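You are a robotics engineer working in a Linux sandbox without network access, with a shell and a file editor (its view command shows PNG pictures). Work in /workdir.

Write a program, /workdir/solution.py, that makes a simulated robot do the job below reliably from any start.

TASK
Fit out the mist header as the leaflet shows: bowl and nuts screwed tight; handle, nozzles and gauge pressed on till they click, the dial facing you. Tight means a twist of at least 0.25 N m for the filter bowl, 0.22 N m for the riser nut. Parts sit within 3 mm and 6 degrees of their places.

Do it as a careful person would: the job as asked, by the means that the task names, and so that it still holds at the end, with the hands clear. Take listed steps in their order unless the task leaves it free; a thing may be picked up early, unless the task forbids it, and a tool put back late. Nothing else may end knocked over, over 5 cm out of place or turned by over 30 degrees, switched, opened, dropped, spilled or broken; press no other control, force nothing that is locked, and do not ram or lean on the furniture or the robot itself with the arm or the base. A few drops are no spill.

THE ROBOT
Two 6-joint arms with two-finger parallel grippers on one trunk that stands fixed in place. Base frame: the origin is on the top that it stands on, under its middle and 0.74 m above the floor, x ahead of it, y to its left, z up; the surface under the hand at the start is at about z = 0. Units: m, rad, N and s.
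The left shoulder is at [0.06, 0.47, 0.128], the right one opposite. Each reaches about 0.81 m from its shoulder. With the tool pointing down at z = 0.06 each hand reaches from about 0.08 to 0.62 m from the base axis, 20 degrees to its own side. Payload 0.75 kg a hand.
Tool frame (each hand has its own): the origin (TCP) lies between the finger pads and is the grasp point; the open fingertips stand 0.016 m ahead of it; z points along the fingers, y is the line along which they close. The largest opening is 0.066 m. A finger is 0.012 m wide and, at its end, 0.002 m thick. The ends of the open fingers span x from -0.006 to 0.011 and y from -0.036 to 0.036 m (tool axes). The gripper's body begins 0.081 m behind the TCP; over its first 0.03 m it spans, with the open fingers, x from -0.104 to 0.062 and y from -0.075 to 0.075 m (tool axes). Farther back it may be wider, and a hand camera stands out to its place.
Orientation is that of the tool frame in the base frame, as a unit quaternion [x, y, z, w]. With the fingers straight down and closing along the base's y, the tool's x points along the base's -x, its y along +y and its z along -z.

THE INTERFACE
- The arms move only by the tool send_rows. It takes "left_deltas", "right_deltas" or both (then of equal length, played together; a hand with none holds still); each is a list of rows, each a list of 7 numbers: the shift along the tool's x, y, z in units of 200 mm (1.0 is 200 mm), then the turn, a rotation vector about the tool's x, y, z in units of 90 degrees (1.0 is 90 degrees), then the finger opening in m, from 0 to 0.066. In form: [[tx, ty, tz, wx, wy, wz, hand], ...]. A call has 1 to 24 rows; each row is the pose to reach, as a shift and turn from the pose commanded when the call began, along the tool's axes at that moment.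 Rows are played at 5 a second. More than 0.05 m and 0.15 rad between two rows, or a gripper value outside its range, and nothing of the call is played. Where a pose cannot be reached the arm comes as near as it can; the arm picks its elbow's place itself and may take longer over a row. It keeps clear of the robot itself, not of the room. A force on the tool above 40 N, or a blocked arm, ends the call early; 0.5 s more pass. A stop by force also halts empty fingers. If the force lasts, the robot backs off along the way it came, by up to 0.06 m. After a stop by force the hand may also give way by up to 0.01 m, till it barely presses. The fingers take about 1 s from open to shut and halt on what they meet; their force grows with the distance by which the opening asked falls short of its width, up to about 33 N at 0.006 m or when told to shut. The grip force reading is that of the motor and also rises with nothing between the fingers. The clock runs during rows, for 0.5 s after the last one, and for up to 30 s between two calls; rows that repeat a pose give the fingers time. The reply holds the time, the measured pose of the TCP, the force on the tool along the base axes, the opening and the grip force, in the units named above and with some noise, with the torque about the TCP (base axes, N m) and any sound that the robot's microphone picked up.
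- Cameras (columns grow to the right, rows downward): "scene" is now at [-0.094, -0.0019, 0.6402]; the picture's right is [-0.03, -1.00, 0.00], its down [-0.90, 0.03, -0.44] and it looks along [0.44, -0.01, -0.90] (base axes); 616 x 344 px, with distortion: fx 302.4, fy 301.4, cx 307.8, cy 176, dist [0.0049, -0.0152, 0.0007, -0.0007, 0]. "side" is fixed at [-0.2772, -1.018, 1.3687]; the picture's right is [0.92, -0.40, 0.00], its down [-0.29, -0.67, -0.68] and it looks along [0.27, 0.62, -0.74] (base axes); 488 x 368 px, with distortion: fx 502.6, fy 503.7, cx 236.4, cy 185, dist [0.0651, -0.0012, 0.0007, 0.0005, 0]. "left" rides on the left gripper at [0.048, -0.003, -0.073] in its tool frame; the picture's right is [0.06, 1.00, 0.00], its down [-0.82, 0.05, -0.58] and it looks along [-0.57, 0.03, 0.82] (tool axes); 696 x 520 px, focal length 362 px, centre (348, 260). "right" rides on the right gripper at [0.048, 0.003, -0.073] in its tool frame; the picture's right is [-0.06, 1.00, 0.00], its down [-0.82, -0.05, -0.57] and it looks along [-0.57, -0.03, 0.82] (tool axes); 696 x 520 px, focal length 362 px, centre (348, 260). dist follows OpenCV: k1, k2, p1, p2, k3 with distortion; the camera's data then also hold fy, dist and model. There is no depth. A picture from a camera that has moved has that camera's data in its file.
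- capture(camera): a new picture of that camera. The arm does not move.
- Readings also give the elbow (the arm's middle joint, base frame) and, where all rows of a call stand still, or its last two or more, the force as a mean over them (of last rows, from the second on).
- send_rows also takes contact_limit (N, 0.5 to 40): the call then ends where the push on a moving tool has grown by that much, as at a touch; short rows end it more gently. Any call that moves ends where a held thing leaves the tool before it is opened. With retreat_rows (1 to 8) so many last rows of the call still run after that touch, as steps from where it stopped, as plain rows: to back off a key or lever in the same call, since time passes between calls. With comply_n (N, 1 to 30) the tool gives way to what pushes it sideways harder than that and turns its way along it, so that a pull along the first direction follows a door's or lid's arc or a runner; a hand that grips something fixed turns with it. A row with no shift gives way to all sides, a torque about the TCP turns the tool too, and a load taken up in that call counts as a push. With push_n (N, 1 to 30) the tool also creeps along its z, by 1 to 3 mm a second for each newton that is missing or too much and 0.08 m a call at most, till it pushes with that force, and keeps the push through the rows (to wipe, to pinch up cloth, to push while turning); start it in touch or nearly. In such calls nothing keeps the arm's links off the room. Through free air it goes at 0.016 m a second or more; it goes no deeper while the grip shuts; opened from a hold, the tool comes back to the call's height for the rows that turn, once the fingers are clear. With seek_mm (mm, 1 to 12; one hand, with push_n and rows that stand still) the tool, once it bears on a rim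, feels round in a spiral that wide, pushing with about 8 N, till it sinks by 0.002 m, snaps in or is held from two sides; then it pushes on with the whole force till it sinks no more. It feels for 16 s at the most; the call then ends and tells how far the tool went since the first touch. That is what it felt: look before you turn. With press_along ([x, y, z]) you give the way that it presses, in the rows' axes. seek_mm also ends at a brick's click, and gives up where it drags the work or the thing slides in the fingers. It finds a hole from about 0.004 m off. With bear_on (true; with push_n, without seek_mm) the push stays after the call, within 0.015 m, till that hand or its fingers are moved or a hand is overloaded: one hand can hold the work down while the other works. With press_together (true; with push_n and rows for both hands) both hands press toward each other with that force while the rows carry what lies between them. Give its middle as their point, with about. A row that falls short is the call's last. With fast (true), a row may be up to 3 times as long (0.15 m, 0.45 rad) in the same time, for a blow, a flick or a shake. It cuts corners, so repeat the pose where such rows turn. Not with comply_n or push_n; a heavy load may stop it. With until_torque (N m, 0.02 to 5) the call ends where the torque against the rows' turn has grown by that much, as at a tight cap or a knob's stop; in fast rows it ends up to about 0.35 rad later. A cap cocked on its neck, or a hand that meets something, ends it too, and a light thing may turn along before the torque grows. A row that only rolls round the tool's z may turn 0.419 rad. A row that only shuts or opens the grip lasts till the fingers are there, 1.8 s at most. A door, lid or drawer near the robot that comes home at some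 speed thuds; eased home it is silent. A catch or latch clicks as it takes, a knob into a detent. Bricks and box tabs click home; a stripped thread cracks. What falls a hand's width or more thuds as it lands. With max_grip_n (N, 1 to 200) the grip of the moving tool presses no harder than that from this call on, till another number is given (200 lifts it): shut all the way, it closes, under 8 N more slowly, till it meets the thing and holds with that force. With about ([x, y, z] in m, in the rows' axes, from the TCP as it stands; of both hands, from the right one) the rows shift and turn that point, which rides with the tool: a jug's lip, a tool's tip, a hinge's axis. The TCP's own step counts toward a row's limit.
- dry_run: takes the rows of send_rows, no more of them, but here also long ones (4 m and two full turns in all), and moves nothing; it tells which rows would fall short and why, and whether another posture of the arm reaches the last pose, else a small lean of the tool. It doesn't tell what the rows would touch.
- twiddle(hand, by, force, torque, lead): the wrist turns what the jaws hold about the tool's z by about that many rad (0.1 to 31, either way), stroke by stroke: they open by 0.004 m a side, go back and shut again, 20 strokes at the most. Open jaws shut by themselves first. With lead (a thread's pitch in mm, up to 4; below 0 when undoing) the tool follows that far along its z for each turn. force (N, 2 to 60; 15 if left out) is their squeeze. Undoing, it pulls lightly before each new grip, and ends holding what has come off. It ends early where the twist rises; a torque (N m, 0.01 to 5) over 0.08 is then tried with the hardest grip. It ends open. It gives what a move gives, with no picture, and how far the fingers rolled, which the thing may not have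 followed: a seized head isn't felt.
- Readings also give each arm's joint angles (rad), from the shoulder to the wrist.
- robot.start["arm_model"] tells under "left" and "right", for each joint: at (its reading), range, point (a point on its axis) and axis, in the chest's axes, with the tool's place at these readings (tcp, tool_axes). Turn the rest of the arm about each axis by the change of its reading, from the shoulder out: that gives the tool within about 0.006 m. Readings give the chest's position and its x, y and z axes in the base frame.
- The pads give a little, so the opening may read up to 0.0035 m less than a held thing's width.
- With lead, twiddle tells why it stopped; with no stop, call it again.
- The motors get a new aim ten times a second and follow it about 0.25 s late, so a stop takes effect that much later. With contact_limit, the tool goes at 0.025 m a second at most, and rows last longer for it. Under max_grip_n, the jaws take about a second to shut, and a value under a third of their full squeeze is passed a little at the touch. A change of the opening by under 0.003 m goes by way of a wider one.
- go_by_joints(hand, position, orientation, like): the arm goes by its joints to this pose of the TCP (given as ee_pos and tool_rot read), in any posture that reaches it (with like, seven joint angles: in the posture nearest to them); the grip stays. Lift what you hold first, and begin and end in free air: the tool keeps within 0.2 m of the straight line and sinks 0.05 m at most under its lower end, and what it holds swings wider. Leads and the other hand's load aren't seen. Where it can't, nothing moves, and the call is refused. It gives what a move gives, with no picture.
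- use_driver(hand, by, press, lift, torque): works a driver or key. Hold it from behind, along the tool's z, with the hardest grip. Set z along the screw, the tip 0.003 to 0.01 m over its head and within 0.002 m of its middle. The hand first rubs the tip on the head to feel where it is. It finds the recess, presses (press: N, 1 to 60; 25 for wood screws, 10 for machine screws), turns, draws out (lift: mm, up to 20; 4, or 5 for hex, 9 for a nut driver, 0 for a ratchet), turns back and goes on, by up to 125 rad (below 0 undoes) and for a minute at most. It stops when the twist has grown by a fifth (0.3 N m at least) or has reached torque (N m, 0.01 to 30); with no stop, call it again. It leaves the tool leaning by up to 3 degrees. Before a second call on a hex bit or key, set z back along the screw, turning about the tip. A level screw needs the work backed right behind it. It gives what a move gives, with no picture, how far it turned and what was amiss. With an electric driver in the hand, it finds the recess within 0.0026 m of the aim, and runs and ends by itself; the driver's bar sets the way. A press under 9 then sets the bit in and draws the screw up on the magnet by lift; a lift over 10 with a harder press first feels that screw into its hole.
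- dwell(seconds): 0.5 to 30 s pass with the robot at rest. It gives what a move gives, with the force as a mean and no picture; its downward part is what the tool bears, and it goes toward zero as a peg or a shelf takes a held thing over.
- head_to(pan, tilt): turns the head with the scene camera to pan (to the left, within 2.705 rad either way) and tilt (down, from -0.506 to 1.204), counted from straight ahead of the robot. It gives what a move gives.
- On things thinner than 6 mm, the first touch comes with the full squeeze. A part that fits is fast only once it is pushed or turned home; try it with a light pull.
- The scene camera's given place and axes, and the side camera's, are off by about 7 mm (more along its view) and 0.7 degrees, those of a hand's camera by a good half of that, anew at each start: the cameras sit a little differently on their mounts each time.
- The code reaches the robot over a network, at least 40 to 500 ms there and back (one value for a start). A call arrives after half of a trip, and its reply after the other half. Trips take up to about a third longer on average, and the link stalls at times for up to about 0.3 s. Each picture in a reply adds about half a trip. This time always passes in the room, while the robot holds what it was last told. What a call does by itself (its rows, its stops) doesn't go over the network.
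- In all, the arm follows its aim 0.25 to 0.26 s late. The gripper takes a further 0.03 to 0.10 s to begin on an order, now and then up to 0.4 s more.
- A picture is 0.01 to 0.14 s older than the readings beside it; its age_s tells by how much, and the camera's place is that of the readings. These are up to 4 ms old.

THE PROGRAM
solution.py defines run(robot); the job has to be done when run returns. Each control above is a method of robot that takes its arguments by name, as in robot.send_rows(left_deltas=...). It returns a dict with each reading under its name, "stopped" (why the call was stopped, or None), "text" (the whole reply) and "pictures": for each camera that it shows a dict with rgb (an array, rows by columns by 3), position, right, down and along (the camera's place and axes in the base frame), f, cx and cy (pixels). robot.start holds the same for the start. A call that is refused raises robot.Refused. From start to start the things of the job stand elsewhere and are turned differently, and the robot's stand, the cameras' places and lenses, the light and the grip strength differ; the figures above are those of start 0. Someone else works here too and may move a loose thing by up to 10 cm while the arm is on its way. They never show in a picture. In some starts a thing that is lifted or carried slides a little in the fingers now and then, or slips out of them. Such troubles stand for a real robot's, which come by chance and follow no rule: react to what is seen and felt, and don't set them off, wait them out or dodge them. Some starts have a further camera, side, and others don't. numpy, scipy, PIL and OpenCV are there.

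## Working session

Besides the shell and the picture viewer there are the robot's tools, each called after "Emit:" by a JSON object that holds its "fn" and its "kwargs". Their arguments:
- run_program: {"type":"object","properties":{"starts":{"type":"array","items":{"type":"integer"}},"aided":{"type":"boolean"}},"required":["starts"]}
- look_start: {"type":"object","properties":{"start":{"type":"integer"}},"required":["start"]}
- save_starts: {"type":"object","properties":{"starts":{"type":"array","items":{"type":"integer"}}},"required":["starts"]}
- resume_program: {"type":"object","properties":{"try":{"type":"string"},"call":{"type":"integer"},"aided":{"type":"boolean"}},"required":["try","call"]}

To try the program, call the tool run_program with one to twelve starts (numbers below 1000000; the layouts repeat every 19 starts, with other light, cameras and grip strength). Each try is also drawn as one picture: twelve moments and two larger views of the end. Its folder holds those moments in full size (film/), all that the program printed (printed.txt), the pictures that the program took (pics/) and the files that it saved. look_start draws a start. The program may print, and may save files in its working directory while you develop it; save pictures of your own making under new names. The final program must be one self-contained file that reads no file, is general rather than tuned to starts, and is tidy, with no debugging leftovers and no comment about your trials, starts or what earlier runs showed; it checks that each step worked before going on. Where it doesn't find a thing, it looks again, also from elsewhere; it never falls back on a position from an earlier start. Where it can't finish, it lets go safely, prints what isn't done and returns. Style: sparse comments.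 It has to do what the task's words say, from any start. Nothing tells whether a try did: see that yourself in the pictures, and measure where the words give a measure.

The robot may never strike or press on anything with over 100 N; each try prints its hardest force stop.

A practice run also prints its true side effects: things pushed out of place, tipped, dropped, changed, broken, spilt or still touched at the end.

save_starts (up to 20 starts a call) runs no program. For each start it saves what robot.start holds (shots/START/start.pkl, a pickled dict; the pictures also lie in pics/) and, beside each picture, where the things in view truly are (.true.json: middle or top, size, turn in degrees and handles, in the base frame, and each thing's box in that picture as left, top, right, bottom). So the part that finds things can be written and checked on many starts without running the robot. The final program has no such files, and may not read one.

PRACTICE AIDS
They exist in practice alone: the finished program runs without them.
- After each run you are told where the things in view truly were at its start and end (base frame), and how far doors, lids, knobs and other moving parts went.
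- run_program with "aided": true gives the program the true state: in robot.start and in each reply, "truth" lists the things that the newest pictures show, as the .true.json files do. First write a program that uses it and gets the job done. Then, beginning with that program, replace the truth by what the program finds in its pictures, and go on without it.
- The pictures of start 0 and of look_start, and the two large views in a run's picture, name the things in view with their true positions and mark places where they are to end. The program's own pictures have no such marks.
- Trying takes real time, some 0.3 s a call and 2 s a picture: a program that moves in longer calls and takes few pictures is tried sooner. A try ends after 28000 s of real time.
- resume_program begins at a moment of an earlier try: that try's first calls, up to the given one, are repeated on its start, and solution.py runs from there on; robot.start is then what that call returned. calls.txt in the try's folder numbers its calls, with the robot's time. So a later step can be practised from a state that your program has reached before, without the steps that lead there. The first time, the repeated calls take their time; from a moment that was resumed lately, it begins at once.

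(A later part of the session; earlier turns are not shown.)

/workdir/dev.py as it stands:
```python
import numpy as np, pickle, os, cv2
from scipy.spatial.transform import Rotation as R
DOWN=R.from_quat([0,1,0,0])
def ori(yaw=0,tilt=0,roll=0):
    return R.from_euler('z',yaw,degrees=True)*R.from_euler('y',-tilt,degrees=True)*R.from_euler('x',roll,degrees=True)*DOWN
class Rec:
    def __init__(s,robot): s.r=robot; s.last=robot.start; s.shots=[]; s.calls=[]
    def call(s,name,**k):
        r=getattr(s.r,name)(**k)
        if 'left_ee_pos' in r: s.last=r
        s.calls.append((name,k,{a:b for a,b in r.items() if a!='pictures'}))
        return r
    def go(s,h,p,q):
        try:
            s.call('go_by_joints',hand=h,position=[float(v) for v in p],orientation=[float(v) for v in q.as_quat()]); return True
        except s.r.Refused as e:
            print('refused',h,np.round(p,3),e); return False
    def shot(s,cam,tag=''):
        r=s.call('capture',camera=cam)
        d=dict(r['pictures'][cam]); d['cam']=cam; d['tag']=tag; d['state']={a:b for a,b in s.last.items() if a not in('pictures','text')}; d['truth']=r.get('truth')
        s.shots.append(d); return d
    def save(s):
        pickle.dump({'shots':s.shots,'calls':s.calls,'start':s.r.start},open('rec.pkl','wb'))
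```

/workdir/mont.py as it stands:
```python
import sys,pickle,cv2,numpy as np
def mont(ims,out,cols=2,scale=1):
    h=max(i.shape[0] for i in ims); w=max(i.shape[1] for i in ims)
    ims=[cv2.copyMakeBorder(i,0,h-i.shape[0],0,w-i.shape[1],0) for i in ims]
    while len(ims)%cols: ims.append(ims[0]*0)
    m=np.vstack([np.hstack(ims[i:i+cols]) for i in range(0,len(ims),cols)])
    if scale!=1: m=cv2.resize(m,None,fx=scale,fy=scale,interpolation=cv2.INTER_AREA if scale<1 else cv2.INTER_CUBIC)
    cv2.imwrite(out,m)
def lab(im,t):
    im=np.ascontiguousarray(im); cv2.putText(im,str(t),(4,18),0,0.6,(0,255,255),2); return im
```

View /workdir/view/a.png

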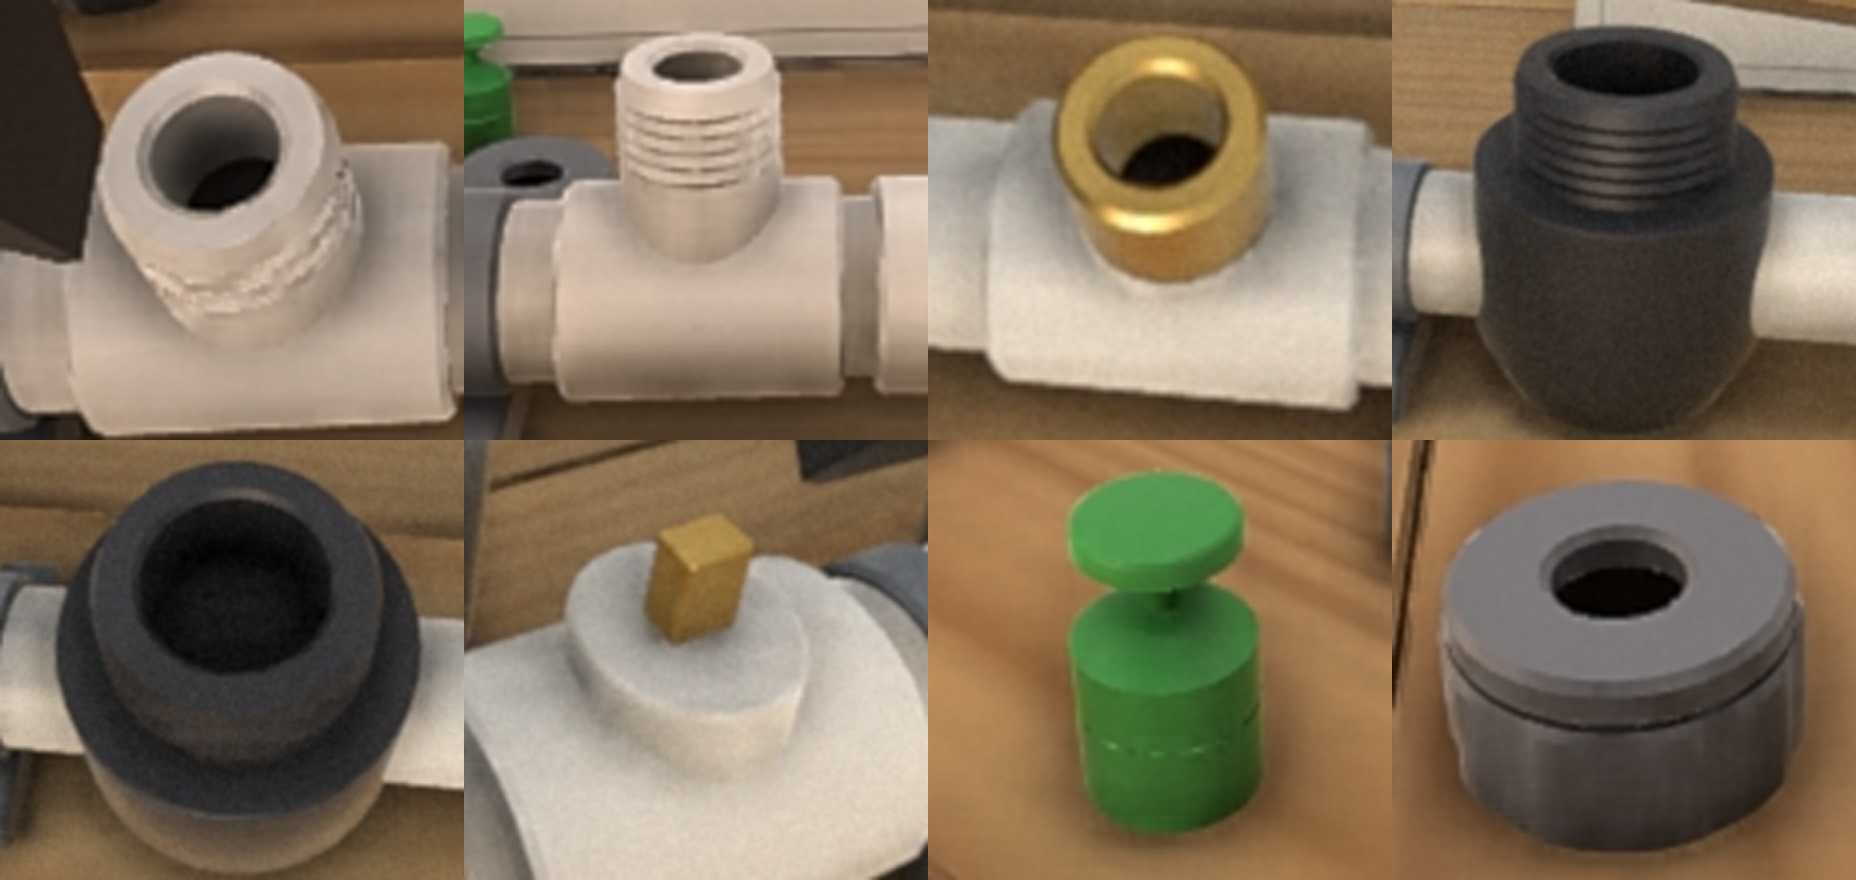

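```bash
cd /workdir; python3 -c "
from mont import *
from scipy.spatial.transform import Rotation as R
ims=[]
for s in range(19):
    d=pickle.load(open(f'shots/{s}/start.pkl','rb'))
    o=''
    for h in ('left','right'):
        p=d['pictures'][h]; Q=R.from_quat(d[h+'_tool_rot'])
        M=Q.inv().as_matrix()@np.array([p['right'],p['down'],p['along']]).T
        N=np.array([[0,1,0],[-np.cos(.61),0,-np.sin(.61)],[-np.sin(.61),0,np.cos(.61)]]).T
        o+=f\"{h[0]} {np.round(Q.inv().apply(p['position']-d[h+'_ee_pos'])*1000,1)} {np.round(R.from_matrix(M@N.T).as_rotvec(degrees=True),1)} f{p['f']} {p['cx']},{p['cy']} {p['rgb'].shape[:2]} {'dist' in p} | \"
        if s in (1,4,6,10,14,16): ims.append(lab(p['rgb'][:,:,::-1].copy(),f'{s}{h}'))
    if s<10: print(s,o)
mont(ims,'view/a.png',4,0.7)
"
```

```text
0 l [ 47.1  -4.2 -72.5] [-0.  -0.1 -3.4] f362.0 348.0,260.0 (520, 696) False | r [ 48.3   3.2 -73. ] [-0.  -0.   3.4] f362.0 348.0,260.0 (520, 696) False | 
1 l [ 46.4  -2.7 -72.8] [-0.1 -0.2 -3.6] f362.0 348.0,260.0 (520, 696) False | r [ 47.8   2.4 -73.2] [-0.1 -0.2  3.3] f362.0 348.0,260.0 (520, 696) False | 
2 l [ 48.3  -4.2 -72.7] [ 0.1 -0.2 -3.4] f362.0 348.0,260.0 (520, 696) False | r [ 47.9   3.1 -73.3] [-0.  -0.2  3.4] f362.0 348.0,260.0 (520, 696) False | 
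3 l [ 46.3  -3.6 -72.6] [-0.1 -0.1 -3.4] f362.0 348.0,260.0 (520, 696) False | r [ 48.1   2.7 -73.2] [-0.1 -0.1  3.4] f362.0 348.0,260.0 (520, 696) False | 
4 l [ 49.4  -2.3 -72.1] [-0.  -0.2 -3.6] f362.0 348.0,260.0 (520, 696) False | r [ 47.1   3.2 -73.1] [ 0.  -0.2  3.4] f362.0 348.0,260.0 (520, 696) False | 
5 l [ 48.9  -1.8 -72.4] [-0.  -0.2 -3.5] f362.0 348.0,260.0 (520, 696) False | r [ 47.4   2.9 -73. ] [ 0.1 -0.2  3.5] f362.0 348.0,260.0 (520, 696) False | 
6 l [ 48.3  -1.2 -72.7] [ 0.  -0.2 -3.5] f362.0 348.0,260.0 (520, 696) False | r [ 47.3   2.9 -73.3] [ 0.  -0.2  3.4] f362.0 348.0,260.0 (520, 696) False | 
7 l [ 46.5  -3.4 -72.9] [-0.  -0.  -3.4] f362.0 348.0,260.0 (520, 696) False | r [ 48.4   2.9 -73.2] [-0.  -0.1  3.4] f362.0 348.0,260.0 (520, 696) False | 
8 l [ 46.8  -2.2 -72.8] [-0.  -0.2 -3.4] f362.0 348.0,260.0 (520, 696) False | r [ 47.4   2.3 -73. ] [-0.  -0.2  3.5] f362.0 348.0,260.0 (520, 696) False | 
9 l [ 48.3  -1.1 -72.5] [ 0.1 -0.2 -3.4] f362.0 348.0,260.0 (520, 696) False | r [ 48.6   2.7 -72.1] [-0.  -0.2  3.6] f362.0 348.0,260.0 (520, 696) False | 
```

View /workdir/view/a.png

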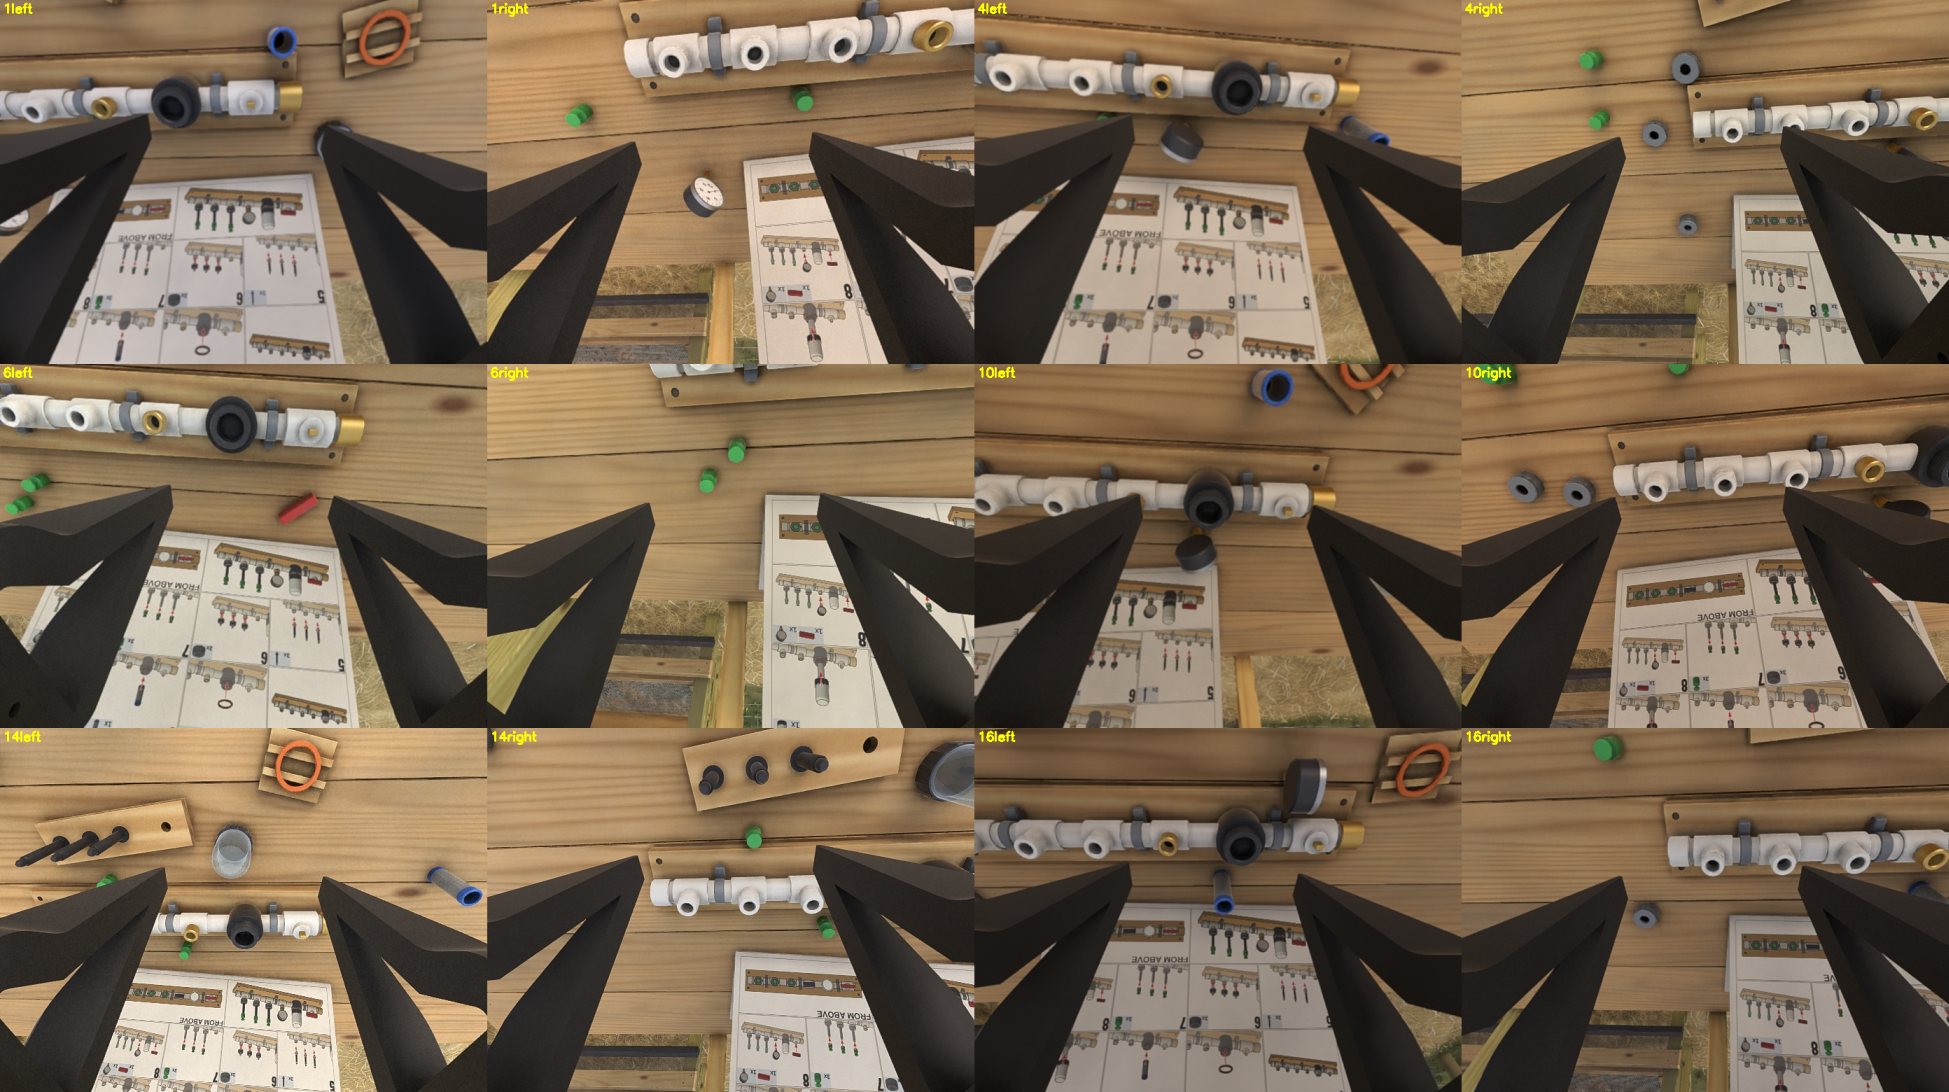

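```bash
cd /workdir; mkdir -p src; cat > src/a_geom.py <<'E'
"""Fits out the mist header: seal, screen, bowl, risers, nuts, nozzles, handle and gauge."""
import cv2
import numpy as np
from scipy.spatial.transform import Rotation

MM = 1e-3
DEG = np.pi / 180
X, Y, Z = np.eye(3)


# ---------------------------------------------------------------- geometry

def pose(at=(0, 0, 0), turn=(0, 0, 0)):
    """A 4 x 4 pose from a place and a rotation matrix or rotation vector."""
    turn = np.asarray(turn, float)
    out = np.eye(4)
    out[:3, :3] = turn if turn.ndim == 2 else cv2.Rodrigues(turn)[0]
    out[:3, 3] = at
    return out


def inverse(frame):
    return pose(-frame[:3, :3].T @ frame[:3, 3], frame[:3, :3].T)


def carry(frame, points):
    return np.asarray(points, float) @ frame[:3, :3].T + frame[:3, 3]


def rotvec(frame):
    return Rotation.from_matrix(frame[:3, :3]).as_rotvec()


def unit(v):
    v = np.asarray(v, float)
    return v / np.maximum(np.linalg.norm(v, axis=-1, keepdims=True), 1e-12)


def norm(v):
    return np.linalg.norm(v, axis=-1)


def wrap(angle, period=2 * np.pi):
    return (angle + period / 2) % period - period / 2


def yaw_of(frame):
    return np.arctan2(frame[1, 0], frame[0, 0])


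def upright(at, yaw=0.0):
    return pose(at, (0, 0, yaw))


def moved(frame, shift):
    return pose(frame[:3, 3] + shift, frame[:3, :3])


def twist(shift, turn, about):
    """The motion that turns about a point and then shifts."""
    out = pose(turn=turn)
    out[:3, 3] = about - out[:3, :3] @ about + shift
    return out


def between(a, b, share):
    step = rotvec(inverse(a) @ b) * share
    return pose(a[:3, 3] + share * (b[:3, 3] - a[:3, 3]), a[:3, :3] @ pose(turn=step)[:3, :3])


E
cat > src/b_shape.py <<'E'
# ---------------------------------------------------------------- shapes

# Typical colours, in a light that shows the bench as "wood". No edge beside "any" is used.
COLOURS = {
    "wood": (158, 118, 78), "white": (195, 188, 180), "bore": (70, 66, 62),
    "black": (45, 43, 44), "hole": (15, 14, 13), "grey": (100, 100, 104),
    "slate": (68, 66, 68), "brass": (160, 118, 45), "screw": (62, 52, 42),
    "green": (62, 135, 55), "leaf": (45, 105, 42), "red": (165, 50, 50), "wine": (125, 38, 36),
    "orange": (200, 95, 48), "blue": (55, 90, 165), "mesh": (105, 102, 100),
    "glass": (150, 138, 118), "steel": (140, 138, 136), "any": (0, 0, 0),
}
PAINT = {name: i for i, name in enumerate(COLOURS)}
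PALETTE = np.array(list(COLOURS.values()), np.float32)
ALONG_X = np.array([[0, 0, 1], [1, 0, 0], [0, 1, 0]], float)
ALONG_Y = np.array([[0, 1, 0], [0, 0, 1], [1, 0, 0]], float)


class Shape:
    """A set of cylinders and boxes; each has a frame, half sizes, and paints for side and ends."""

    def __init__(self, frames=(), halves=(), boxy=(), paints=()):
        self.frames = np.array(frames, float).reshape(-1, 4, 4)
        self.halves = np.array(halves, float).reshape(-1, 3)
        self.boxy = np.array(boxy, bool)
        self.paints = np.array(paints, int).reshape(-1, 2)

    def __len__(self):
        return len(self.boxy)

    def __add__(self, other):
        return Shape(*(np.concatenate(pair) for pair in zip(self.fields(), other.fields())))

    def fields(self):
        return self.frames, self.halves, self.boxy, self.paints

    def at(self, frame):
        return Shape(frame @ self.frames, self.halves, self.boxy, self.paints)

    def blank(self):
        return Shape(self.frames, self.halves, self.boxy, np.full_like(self.paints, PAINT["any"]))

    def cast(self, origin, rays, shrink=0.0):
        """How far each ray goes till it hits, the paint there, and which solid that is."""
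        turn = self.frames[:, :3, :3]
        o = np.einsum("nij,ni->nj", turn, origin - self.frames[:, :3, 3])[:, None]
        d = rays @ turn + 1e-12
        half = np.maximum(self.halves - shrink, 1e-6)[:, None]
        middle, reach = -o / d, np.abs(half / d)
        enter, leave = middle - reach, middle + reach
        a = d[..., 0] ** 2 + d[..., 1] ** 2
        b = d[..., 0] * o[..., 0] + d[..., 1] * o[..., 1]
        root = b * b - a * (o[..., 0] ** 2 + o[..., 1] ** 2 - half[..., 0] ** 2)
        chord = np.where(root > 0, np.sqrt(np.abs(root)) / a, -1.0)
        boxy = self.boxy[:, None]
        side_in = np.where(boxy, np.maximum(enter[..., 0], enter[..., 1]), -b / a - chord)
        side_out = np.where(boxy, np.minimum(leave[..., 0], leave[..., 1]), -b / a + chord)
        first = np.maximum(side_in, enter[..., 2])
        first[(first > np.minimum(side_out, leave[..., 2])) | (first < 0)] = np.inf
        solid, ray = first.argmin(0), np.arange(len(rays))
        depth = first[solid, ray]
        paint = self.paints[solid, (enter[solid, ray, 2] > side_in[solid, ray]).astype(int)]
        return depth, np.where(np.isfinite(depth), paint, PAINT["wood"]), solid

    def edges(self, eye, step):
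        """Points on all rims, corners and outlines as seen from eye, their tangents and solids."""
        points, tangents, solids = [], [], []
        for i, (frame, half, boxy, paints) in enumerate(zip(*self.fields())):
            if (paints == PAINT["any"]).all():
                continue
            p, t = box_edges(half, step) if boxy else cylinder_edges(
                half, carry(inverse(frame), eye), step)
            points.append(carry(frame, p))
            tangents.append(t @ frame[:3, :3].T)
            solids.append(np.full(len(p), i))
        return np.concatenate(points), np.concatenate(tangents), np.concatenate(solids)

    def distance(self, points):
        """The least distance from each point to the shape, below zero inside."""
        local = np.abs((points[None] - self.frames[:, None, :3, 3]) @ self.frames[:, :3, :3])
        out = local - self.halves[:, None]
        rounded = ~self.boxy
        out[rounded, :, 0] = norm(local[rounded, :, :2]) - self.halves[rounded, :1]
        out[rounded, :, 1] = -1.0
        return (norm(np.maximum(out, 0)) + np.minimum(out.max(-1), 0)).min(0)


def spread(half, step):
    count = max(int(2 * half / step), 1) if half > 0.4 * step else 0
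    return (np.arange(count) + 0.5) / max(count, 1) * 2 * half - half


def box_edges(half, step):
    points, tangents = [], []
    for axis in np.eye(3):
        u, v = np.roll(axis, 1), np.roll(axis, 2)
        run = spread(half @ axis, step)[:, None] * axis
        for corner in (u + v, u - v, v - u, -u - v):
            points.append(run + corner * half)
            tangents.append(np.tile(axis, (len(run), 1)))
    return np.concatenate(points), np.concatenate(tangents)


def cylinder_edges(half, eye, step):
    radius, _, height = half
    angle = np.linspace(0, 2 * np.pi, max(int(2 * np.pi * radius / step), 8), endpoint=False)
    ring = np.stack([np.cos(angle), np.sin(angle), 0 * angle], 1)
    ends = (height, -height) if height > 0.2 * MM else (height,)
    points = [ring * radius + end * Z for end in ends]
    tangents = [np.cross(Z, ring)] * len(ends)
    if norm(eye[:2]) > 1.02 * radius:
        run = spread(height, step)[:, None] * Z
        for side in (-1, 1):
            a = np.arctan2(eye[1], eye[0]) + side * np.arccos(radius / norm(eye[:2]))
            points.append(run + radius * np.array([np.cos(a), np.sin(a), 0]))
            tangents.append(np.tile(Z, (len(run), 1)))
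    return np.concatenate(points), np.concatenate(tangents)


def solid(middle, turn, half, boxy, side, ends):
    return Shape([pose(np.array(middle) * MM, turn)], [np.array(half) * MM], [boxy],
                 [(PAINT[side], PAINT[ends or side])])


def post(radius, z0, z1, side, ends=None, x=0, y=0):
    """An upright cylinder; sizes in mm, as in the helpers below."""
    return solid((x, y, (z0 + z1) / 2), np.eye(3), (radius, radius, (z1 - z0) / 2), False, side, ends)


def disc(radius, z, paint, x=0, y=0):
    return post(radius, z - 0.05, z + 0.05, paint, x=x, y=y)


def pipe(radius, x0, x1, z, side, ends=None):
    return solid(((x0 + x1) / 2, 0, z), ALONG_X, (radius, radius, (x1 - x0) / 2), False, side, ends)


def drum(radius, y0, y1, z, side, ends=None):
    return solid((0, (y0 + y1) / 2, z), ALONG_Y, (radius, radius, (y1 - y0) / 2), False, side, ends)


def block(low, high, side, ends=None):
    low, high = np.array(low, float), np.array(high, float)
    return solid((low + high) / 2, np.eye(3), (high - low) / 2, True, side, ends)


def joined(shapes):
    return sum(shapes, Shape())


E
cat > src/d_view.py <<'E'
# ---------------------------------------------------------------- pictures

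# Brightness counts for less than hue, since shading changes it.
TONES = np.array([[0.35, 0.35, 0.35], [1.0, 0.0, -1.0], [-0.7, 1.4, -0.7]], np.float32)


class View:
    """A picture without distortion, its colours scaled to the bench, and its camera's pose."""

    def __init__(self, picture):
        rgb, self.f = picture["rgb"], float(picture["f"])
        self.centre = np.array([picture["cx"], picture["cy"]], float) - 0.5
        if picture.get("dist") is not None:
            lens = [np.array([[self.f, 0, self.centre[0]], [0, fy, self.centre[1]], [0, 0, 1]])
                    for fy in (picture.get("fy", self.f), self.f)]
            rgb = cv2.undistort(rgb, lens[0], np.array(picture["dist"], float), None, lens[1])
        axes = np.array([picture[k] for k in ("right", "down", "along")], float).T
        self.camera = pose(picture["position"], Rotation.from_matrix(axes).as_matrix())
        self.rgb = rgb.astype(np.float32) * self.gain(rgb)
        self.tones = self.rgb @ TONES.T
        self.free = np.ones(rgb.shape[:2], bool)
        self.blurs = {}

    @staticmethod
    def gain(rgb):
        r, g, b = (cv2.blur(rgb, (5, 5))[::4, ::4].reshape(-1, 3).astype(np.float32) + 1).T
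        woody = (r > 60) & (r > 1.15 * g) & (r < 1.7 * g) & (g > 1.15 * b) & (g < 2.1 * b)
        if woody.mean() < 0.03:
            return np.ones(3, np.float32)
        return PALETTE[PAINT["wood"]] / np.median([r[woody], g[woody], b[woody]], axis=1)

    @property
    def eye(self):
        return self.camera[:3, 3]

    def project(self, points):
        local = carry(inverse(self.camera), points)
        return self.centre + self.f * local[..., :2] / np.maximum(local[..., 2:], 1e-3)

    def rays(self, pixels):
        flat = (np.asarray(pixels, float) - self.centre) / self.f
        return unit(np.concatenate([flat, np.ones_like(flat[..., :1])], -1)) @ self.camera[:3, :3].T

    def on_level(self, pixels, z):
        rays = self.rays(pixels)
        return self.eye + rays * (z - self.eye[2]) / np.minimum(rays[..., 2:], -0.02)

    def shows(self, pixels, border=3):
        rows, columns = self.free.shape
        u, v = np.round(np.moveaxis(np.clip(pixels, -9, 9999), -1, 0)).astype(int)
        inside = (u >= border) & (u < columns - border) & (v >= border) & (v < rows - border)
        return inside & self.free[np.clip(v, 0, rows - 1), np.clip(u, 0, columns - 1)]

    def sample(self, pixels, blur):
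        if blur not in self.blurs:
            self.blurs[blur] = cv2.GaussianBlur(self.tones, (0, 0), blur)
        pixels = pixels.astype(np.float32)
        return cv2.remap(self.blurs[blur], pixels[..., 0], pixels[..., 1], cv2.INTER_LINEAR,
                         borderMode=cv2.BORDER_REPLICATE)


class Outline:
    """Points on the edges that a shape should show, with the change of colour across each."""

    def __init__(self, points, tangents, change):
        self.points, self.tangents, self.change = points, tangents, change

    def __len__(self):
        return len(self.points)

    def at(self, frame):
        return Outline(carry(frame, self.points), self.tangents @ frame[:3, :3].T, self.change)

    def only(self, keep):
        return Outline(self.points[keep], self.tangents[keep], self.change[keep])

    def flat(self, view):
        pixels = view.project(self.points)
        along = unit(view.project(self.points + 1e-4 * self.tangents) - pixels)
        return pixels, along[:, ::-1] * (1, -1)


def outline(view, shape, around=Shape(), spacing=4.0):
    """The visible edges of shape, among the things around it."""
    step = spacing * norm(shape.frames[:, :3, 3] - view.eye).min() / view.f
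    points, tangents, solids = shape.edges(view.eye, step)
    line = Outline(points, tangents, np.zeros((len(points), 3)))
    keep = view.shows(view.project(points))
    line, solids, world = line.only(keep), solids[keep], shape + around
    if len(line):
        away = line.points - view.eye
        keep = world.cast(view.eye, unit(away), 0.1 * MM)[0] > norm(away) - 0.3 * MM
        line, solids = line.only(keep), solids[keep]
    if len(line):
        pixels, normals = line.flat(view)
        hits = [world.cast(view.eye, view.rays(pixels + normals * k)) for k in (-2, -0.3, 0.3, 2)]
        far_a, a, b, far_b = (hit[1] for hit in hits)
        line.change = (PALETTE[b] - PALETTE[a]) @ TONES.T
        keep = (a == far_a) & (b == far_b) & (a != PAINT["any"]) & (b != PAINT["any"])
        keep &= (norm(line.change) > 15) & ((hits[1][2] == solids) | (hits[2][2] == solids))
        line = line.only(keep)
    return line


def find_edges(view, line, reach):
    """Across each point: how far off the best edge of the right kind lies, and how clear it is."""
    pixels, normals = line.flat(view)
    offsets = np.arange(-reach - 1.5, reach + 1.6, 0.5)
    spots = pixels[:, None] + normals[:, None] * offsets[:, None]
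    along = normals[:, None, ::-1] * (1, -1)
    colour = sum(view.sample(spots + k * along, 0.7) for k in (-1.2, 0, 1.2)) / 3
    slope = (colour[:, 4:] - colour[:, :-4]) / 2
    size = norm(line.change)[:, None]
    rise = np.einsum("nkc,nc->nk", slope, line.change / size)
    fitting = np.clip(rise / (norm(slope) + 1e-3), 0, 1) ** 2
    strength = np.minimum(rise / (0.2 * size), 1.0) * fitting
    offsets = offsets[2:-2]
    peak = np.zeros(rise.shape, bool)
    peak[:, 1:-1] = (rise[:, 1:-1] >= rise[:, :-2]) & (rise[:, 1:-1] > rise[:, 2:])
    worth = np.where(peak, strength * np.exp(-0.5 * (offsets / reach) ** 2), 0)
    worth[~view.shows(spots[:, 2:-2], 1)] = 0
    best, n = np.clip(worth.argmax(1), 1, len(offsets) - 2), np.arange(len(line))
    before, top, after = (rise[n, best + k] for k in (-1, 0, 1))
    fine = np.clip(0.5 * (before - after) / np.minimum(before - 2 * top + after, -1e-6), -1, 1)
    clear = np.where(worth[n, best] > 0.1, strength[n, best], 0)
    return offsets[best] + 0.5 * fine, clear


def slopes(view, line, about):
    """How each edge point moves across its edge, per shift and per turn about a point."""
    _, normals = line.flat(view)
    local = carry(inverse(view.camera), line.points)
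    depth = local[:, 2:]
    push = np.hstack([normals, -(normals * local[:, :2]).sum(1, keepdims=True) / depth])
    push = (view.f * push / depth) @ view.camera[:3, :3].T
    return np.hstack([push, np.cross(line.points - about, push)])


E
cat > build.py <<'E'
import glob,sys
src=''.join(open(f).read() for f in sorted(glob.glob('/workdir/src/*.py')))
open('/workdir/sol.py','w').write(src.rstrip()+'\n')
if len(sys.argv)>1: open('/workdir/solution.py','w').write(src.rstrip()+'\n')
E
cat > viz.py <<'E'
from mont import *
def draw(view,lines,k=2,offs=None,box=None):
    im=cv2.resize(np.clip(view.rgb,0,255).astype(np.uint8)[:,:,::-1],None,fx=k,fy=k,interpolation=cv2.INTER_CUBIC)
    im=np.ascontiguousarray(im)
    cols=[(255,0,255),(255,255,0),(0,255,255),(0,255,0)]
    for j,line in enumerate(lines):
        px=line if isinstance(line,np.ndarray) else view.project(line.points)
        for p in px: cv2.circle(im,tuple(np.round(((p+0.5)*k-0.5)*8).astype(int)),7,cols[j%4],-1,cv2.LINE_AA,3)
    if box is not None:
        x0,y0,x1,y1=[int(max(v,0)*k) for v in box]; im=im[y0:y1,x0:x1]
    return im
E
cat > calhdr.py <<'E'
import pickle,sys
from sol import *
from viz import *
P0=dict(zp=42,rp=13.3,rt=16.5,lt=22,xv=-190,xf=-105,xg=-25,x1=50,x2=120,x3=190,zs=80,rs=13,rb=7,zg=76,rg=10.5,rgb=7,
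 zf=83,rf=19.5,rfb=13.5,zsh=65,rh=27,rv=18.5,lv=24,zb=66,rbon=12,zv=77,stx=4,sty=2.6,i0=-243,i1=-220,ri=16,c0=218,c1=238,rc=16.3,
 k1=-150,k2=14,k3=156,kw=6,kr=15.5,fy=27,fz=26,sx=233,sy=33,sr=3.6,bz=18)
def model(p):
    p=type('P',(),p); z=p.zp
    s=[block((-245,-45,0),(245,45,p.bz),'wood'),pipe(p.rp,p.i1,p.c0+2,z,'white'),pipe(p.ri,p.i0,p.i1,z,'brass'),pipe(p.rc,p.c0,p.c1,z,'white'),
       pipe(p.rv,p.xv-p.lv,p.xv+p.lv,z,'white'),post(p.rbon,z,p.zb,'white',x=p.xv),block((p.xv-p.stx,-p.sty,p.zb),(p.xv+p.stx,p.sty,p.zv),'brass'),
       post(p.rh,z-2,p.zsh,'black',x=p.xf),post(p.rh-1,p.bz,z-2,'any',x=p.xf),post(p.rf,p.zsh,p.zf,'black',x=p.xf),disc(p.rfb,p.zf,'hole',x=p.xf),
       post(p.rg,z,p.zg,'brass',x=p.xg),pipe(p.rt,p.xg-p.lt,p.xg+p.lt,z,'white')]
    for x in (p.x1,p.x2,p.x3): s+=[pipe(p.rt,x-p.lt,x+p.lt,z,'white'),post(p.rs,z,p.zs,'white',x=x),disc(p.rb,p.zs,'bore',x=x)]
    for x in (p.k1,p.k2,p.k3): s+=[pipe(p.kr,x-p.kw,x+p.kw,z,'grey'),block((x-p.kw,-p.fy,p.bz),(x+p.kw,p.fy,p.fz),'slate')]
    for a in (-1,1):
        for b in (-1,1): s.append(disc(p.sr,p.bz+.3,'screw',x=a*p.sx,y=b*p.sy))
    return joined(s)
def rough_mask(v):
    d=(cv2.GaussianBlur(v.rgb,(0,0),1.5).max(2)<75).astype(np.uint8)
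    m=np.zeros(d.shape,np.uint8)
    cv2.fillPoly(m,[np.array([(0,285),(225,185),(245,225),(150,520),(0,520)]),np.array([(696,300),(478,190),(458,225),(575,520),(696,520)])],1)
    v.free=~m.astype(bool)
if __name__=='__main__':
    S=pickle.load(open('runs/003_start0/rec.pkl','rb'))['shots']; ids,x=pickle.load(open('ba0.pkl','rb'))
    H=upright((x[0],x[1],0),x[2]); ims=[]
    for n,i in enumerate(ids):
        v=View(S[i]); c=x[16+6*n:22+6*n]; v.camera=twist(c[:3],c[3:],v.eye)@v.camera; rough_mask(v)
        if i in (0,2,3,12,13,6): ims.append(draw(v,[outline(v,model(P0).at(H))],1.5,box=(0,0,696,300))[::-1,::-1])
    mont(ims,'view/a.png',2)
E
python3 build.py; python3 calhdr.py
```

```text
(no output)
```

View /workdir/view/a.png

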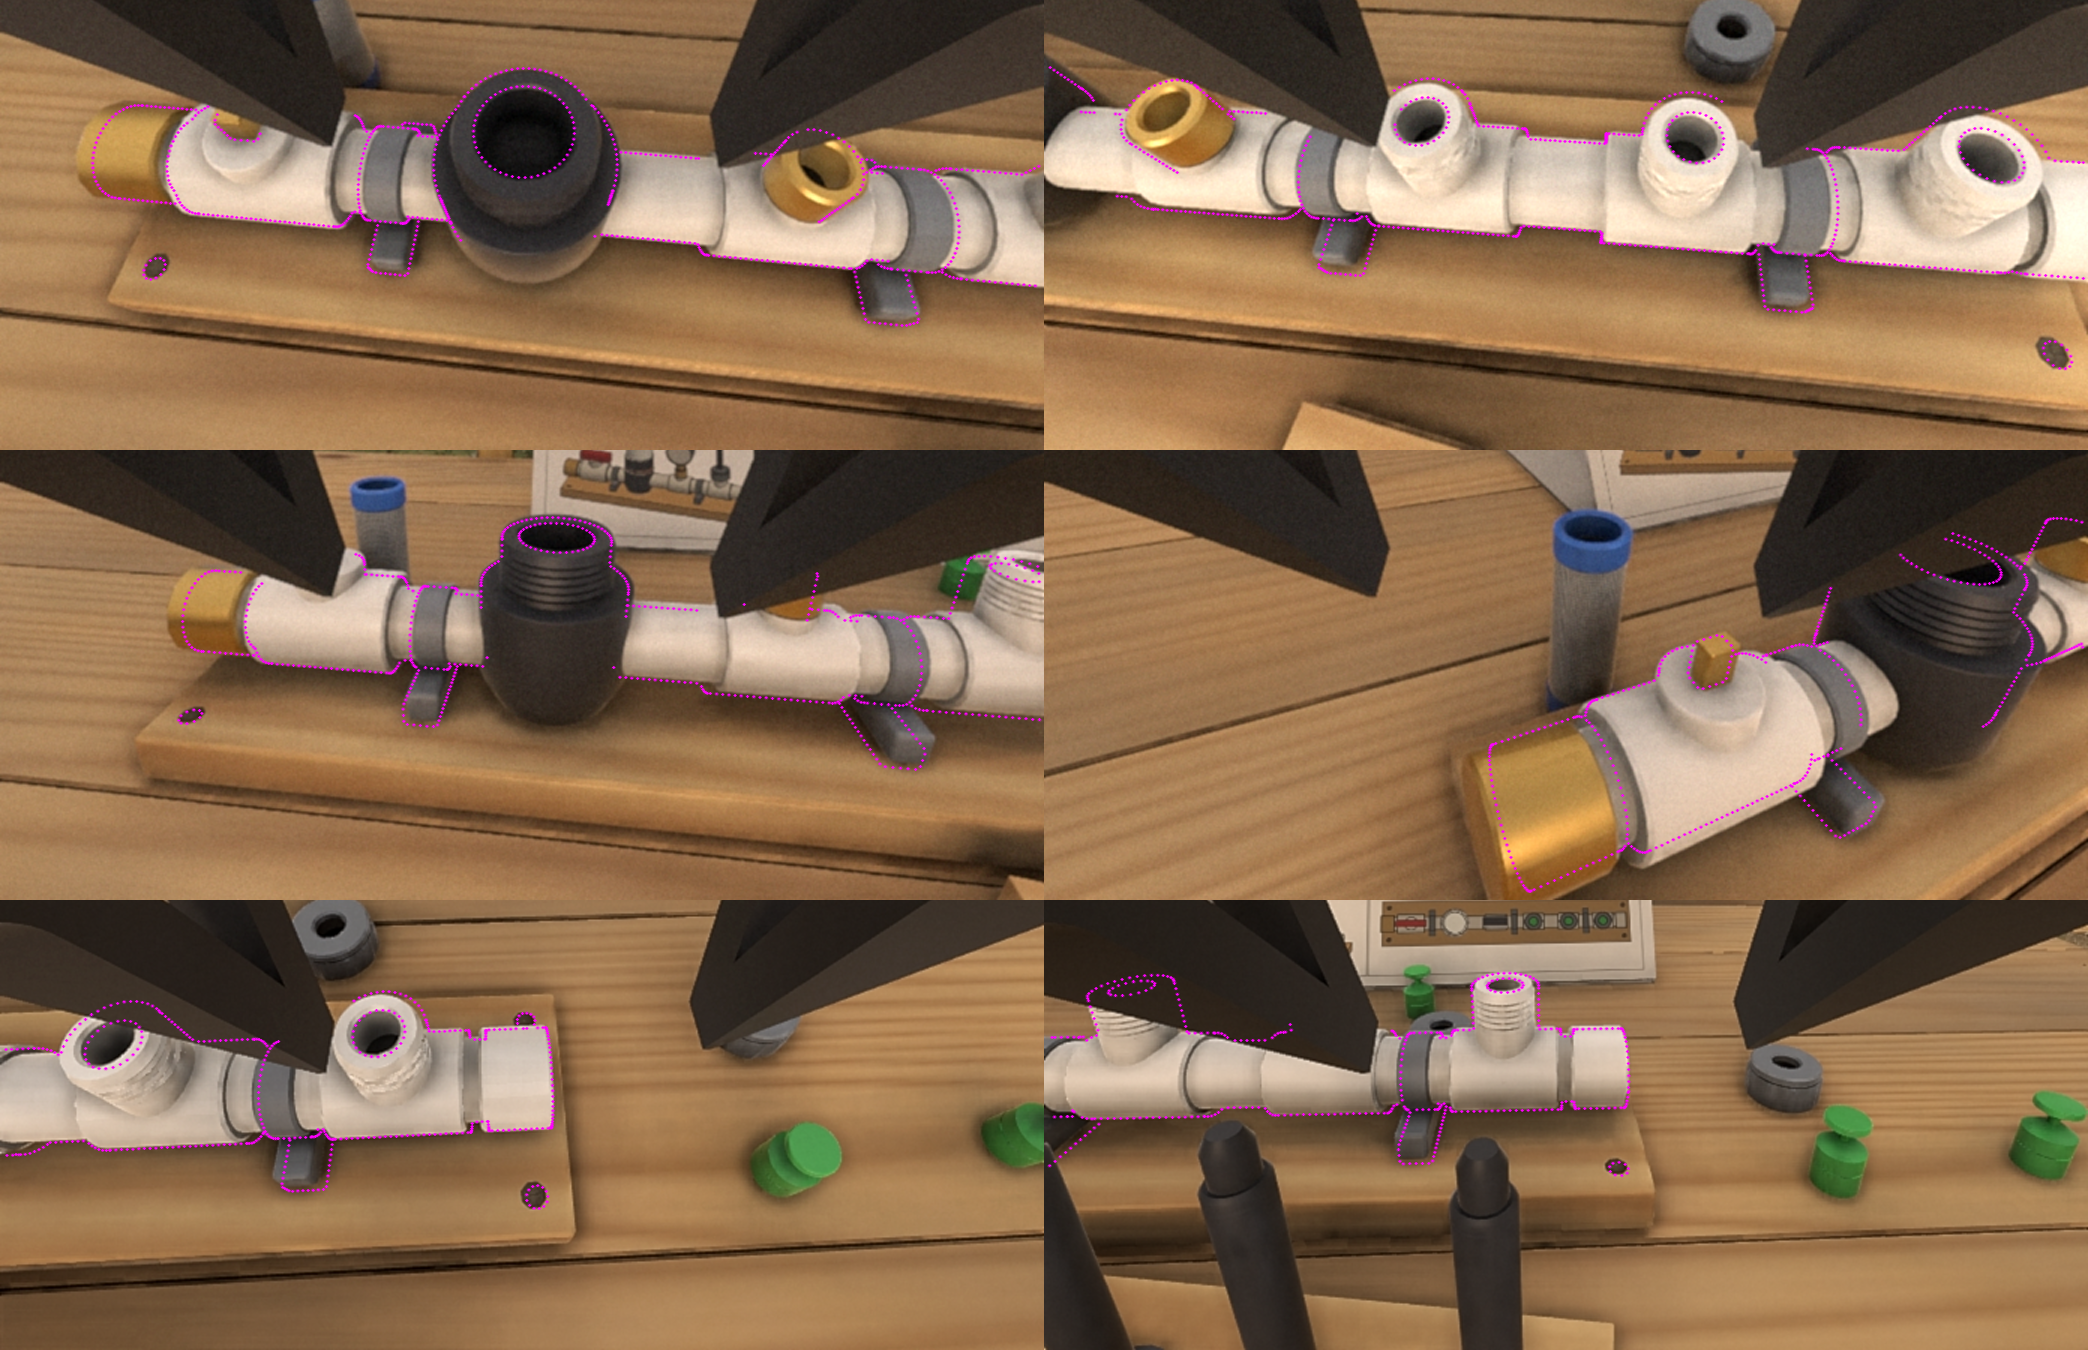

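```bash
cd /workdir; cat > solution.py <<'E'
import sys; sys.path.insert(0,'/workdir')
from dev import *
import time
def run(robot):
    c=Rec(robot); t0=time.time()
    def rows(h,rs,**k): return c.call('send_rows',**{h+'_deltas':[[float(v) for v in r] for r in rs]},**k)
    c.go('right',[0.22,-0.27,0.25],ori(0,-25)); c.go('left',[0.22,0.3,0.25],ori(0,-25))
    for g in (0.066,0.045,0.025,0.010,0.0,0.066):
        c.call('send_rows',left_deltas=[[0,0,0,0,0,0,g]]*4,right_deltas=[[0,0,0,0,0,0,g]]*4)
        c.shot('left','fing'); c.shot('right','fing')
    c.go('left',[0.30,0.17,0.30],ori(-90,62))
    for yaw in (0,90,-90):
        c.go('right',[0.30,-0.10,0.20],ori(yaw)); c.shot('left','body')
    c.go('right',[0.3,-0.35,0.28],DOWN)
    c.go('left',[0.32,0.13,0.20],DOWN)
    c.go('left',[0.32,0.13,0.14],DOWN); c.call('dwell',seconds=1.0); c.shot('left','step')
    for ax in range(3):
        for sgn,n in ((1,6),(-1,12),(1,6)):
            for i in range(n):
                d=[0]*6+[0.066]; d[ax]=sgn*0.001/0.2
                rows('left',[d])
                if i%3==2: c.shot('left','step')
    print(time.time()-t0)
    c.save()
E
```

```text
(no output)
```

Emit:
{"fn": "run_program", "kwargs": {"starts": [0,19,38]}}

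```text
start 0: the program ran to its end; ended at 126 s after 128 calls; force stops 0; side effects: none; picture: runs/004_start0/film.png
truly, at the start (base frame, m): filter seal middle [0.13, 0.313, 0.021], turned -97.0 degrees; filter screen middle [0.4, 0.292, 0.039], turned 160.0 degrees; riser middle [0.232, -0.005, 0.056], turned -98.0 degrees; riser middle [0.226, -0.049, 0.056], turned -98.0 degrees; riser middle [0.22, -0.094, 0.056], turned -98.0 degrees; valve handle middle [0.107, 0.18, 0.01], turned 167.0 degrees; filter bowl middle [0.133, 0.008, 0.043], turned -166.0 degrees; pressure gauge middle [0.064, -0.096, 0.04], turned -1.0 degrees; riser nut middle [0.168, -0.213, 0.01], turned -79.0 degrees; mist nozzle middle [0.316, -0.224, 0.016], turned -137.0 degrees; riser nut middle [0.378, -0.228, 0.01], turned -157.0 degrees; mist nozzle middle [0.322, -0.316, 0.016], turned 50.0 degrees; riser nut middle [0.423, -0.049, 0.01], turned -155.0 degrees; mist nozzle middle [0.473, -0.026, 0.016], turned 81.0 degrees; fittings block middle [0.231, -0.015, 0.011], turned -98.0 degrees; seal rest middle [0.13, 0.313, 0.009], turned -97.0 degrees
truly, at the end (base frame, m): filter seal middle [0.13, 0.313, 0.021], turned -97.0 degrees; filter screen middle [0.4, 0.292, 0.039], turned 160.0 degrees; riser middle [0.232, -0.005, 0.056], turned -98.0 degrees; riser middle [0.226, -0.049, 0.056], turned -98.0 degrees; riser middle [0.22, -0.094, 0.056], turned -98.0 degrees; valve handle middle [0.107, 0.18, 0.01], turned 167.0 degrees; filter bowl middle [0.133, 0.008, 0.043], turned -166.0 degrees; pressure gauge middle [0.064, -0.096, 0.04], turned -1.0 degrees; riser nut middle [0.168, -0.213, 0.01], turned -79.0 degrees; mist nozzle middle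 [0.316, -0.224, 0.016], turned -137.0 degrees; riser nut middle [0.378, -0.228, 0.01], turned -157.0 degrees; mist nozzle middle [0.322, -0.316, 0.016], turned 50.0 degrees; riser nut middle [0.423, -0.049, 0.01], turned -155.0 degrees; mist nozzle middle [0.473, -0.026, 0.016], turned 81.0 degrees; fittings block middle [0.231, -0.015, 0.011], turned -98.0 degrees; seal rest middle [0.13, 0.313, 0.009], turned -97.0 degrees
175.93318915367126

start 19: the program ran to its end; ended at 121 s after 128 calls; force stops 0; side effects: none; picture: runs/004_start19/film.png
truly, at the start (base frame, m): filter seal middle [0.13, 0.313, 0.021], turned -97.0 degrees; filter screen middle [0.4, 0.292, 0.039], turned 160.0 degrees; riser middle [0.232, -0.005, 0.056], turned -98.0 degrees; riser middle [0.226, -0.049, 0.056], turned -98.0 degrees; riser middle [0.22, -0.094, 0.056], turned -98.0 degrees; valve handle middle [0.107, 0.18, 0.01], turned 167.0 degrees; filter bowl middle [0.133, 0.008, 0.043], turned -166.0 degrees; pressure gauge middle [0.064, -0.096, 0.04], turned -1.0 degrees; riser nut middle [0.168, -0.213, 0.01], turned -79.0 degrees; mist nozzle middle [0.316, -0.224, 0.016], turned -137.0 degrees; riser nut middle [0.378, -0.228, 0.01], turned -157.0 degrees; mist nozzle middle [0.322, -0.316, 0.016], turned 50.0 degrees; riser nut middle [0.423, -0.049, 0.01], turned -155.0 degrees; mist nozzle middle [0.473, -0.026, 0.016], turned 81.0 degrees; fittings block middle [0.231, -0.015, 0.011], turned -98.0 degrees; seal rest middle [0.13, 0.313, 0.009], turned -97.0 degrees
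truly, at the end (base frame, m): filter seal middle [0.13, 0.313, 0.021], turned -97.0 degrees; filter screen middle [0.4, 0.292, 0.039], turned 160.0 degrees; riser middle [0.232, -0.005, 0.056], turned -98.0 degrees; riser middle [0.226, -0.049, 0.056], turned -98.0 degrees; riser middle [0.22, -0.094, 0.056], turned -98.0 degrees; valve handle middle [0.107, 0.18, 0.01], turned 167.0 degrees; filter bowl middle [0.133, 0.008, 0.043], turned -166.0 degrees; pressure gauge middle [0.064, -0.096, 0.04], turned -1.0 degrees; riser nut middle [0.168, -0.213, 0.01], turned -79.0 degrees; mist nozzle middle [0.316, -0.224, 0.016], turned -137.0 degrees; riser nut middle [0.378, -0.228, 0.01], turned -157.0 degrees; mist nozzle middle [0.322, -0.316, 0.016], turned 50.0 degrees; riser nut middle [0.423, -0.049, 0.01], turned -155.0 degrees; mist nozzle middle [0.473, -0.026, 0.016], turned 81.0 degrees; fittings block middle [0.231, -0.015, 0.011], turned -98.0 degrees; seal rest middle [0.13, 0.313, 0.009], turned -97.0 degrees
177.8860650062561

start 38: the program ran to its end; ended at 121 s after 128 calls; force stops 0; side effects: none; picture: runs/004_start38/film.png
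truly, at the start (base frame, m): filter seal middle [0.13, 0.313, 0.021], turned -97.0 degrees; filter screen middle [0.4, 0.292, 0.039], turned 160.0 degrees; riser middle [0.232, -0.005, 0.056], turned -98.0 degrees; riser middle [0.226, -0.049, 0.056], turned -98.0 degrees; riser middle [0.22, -0.094, 0.056], turned -98.0 degrees; valve handle middle [0.107, 0.18, 0.01], turned 167.0 degrees; filter bowl middle [0.133, 0.008, 0.043], turned -166.0 degrees; pressure gauge middle [0.064, -0.096, 0.04], turned -2.0 degrees; riser nut middle [0.168, -0.213, 0.01], turned -79.0 degrees; mist nozzle middle [0.316, -0.224, 0.016], turned -137.0 degrees; riser nut middle [0.377, -0.228, 0.01], turned -157.0 degrees; mist nozzle middle [0.322, -0.316, 0.016], turned 50.0 degrees; riser nut middle [0.423, -0.049, 0.01], turned -155.0 degrees; mist nozzle middle [0.473, -0.026, 0.016], turned 81.0 degrees; fittings block middle [0.231, -0.015, 0.011], turned -98.0 degrees; leaflet middle [0.604, 0.022, 0.133], turned -88.0 degrees
truly, at the end (base frame, m): filter seal middle [0.13, 0.313, 0.021], turned -97.0 degrees; filter screen middle [0.4, 0.292, 0.039], turned 160.0 degrees; riser middle [0.232, -0.005, 0.056], turned -98.0 degrees; riser middle [0.226, -0.049, 0.056], turned -98.0 degrees; riser middle [0.22, -0.094, 0.056], turned -98.0 degrees; valve handle middle [0.107, 0.18, 0.01], turned 167.0 degrees; filter bowl middle [0.133, 0.008, 0.043], turned -166.0 degrees; pressure gauge middle [0.064, -0.096, 0.04], turned -2.0 degrees; riser nut middle [0.168, -0.213, 0.01], turned -79.0 degrees; mist nozzle middle [0.316, -0.224, 0.016], turned -137.0 degrees; riser nut middle [0.377, -0.228, 0.01], turned -157.0 degrees; mist nozzle middle [0.322, -0.316,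 0.016], turned 50.0 degrees; riser nut middle [0.423, -0.049, 0.01], turned -155.0 degrees; mist nozzle middle [0.473, -0.026, 0.016], turned 81.0 degrees; fittings block middle [0.231, -0.015, 0.011], turned -98.0 degrees; seal rest middle [0.13, 0.313, 0.009], turned -97.0 degrees
168.55682849884033
```

```bash
ls /workdir/runs
```

```text
002_start0
003_start0
004_start0
004_start19
004_start38
```

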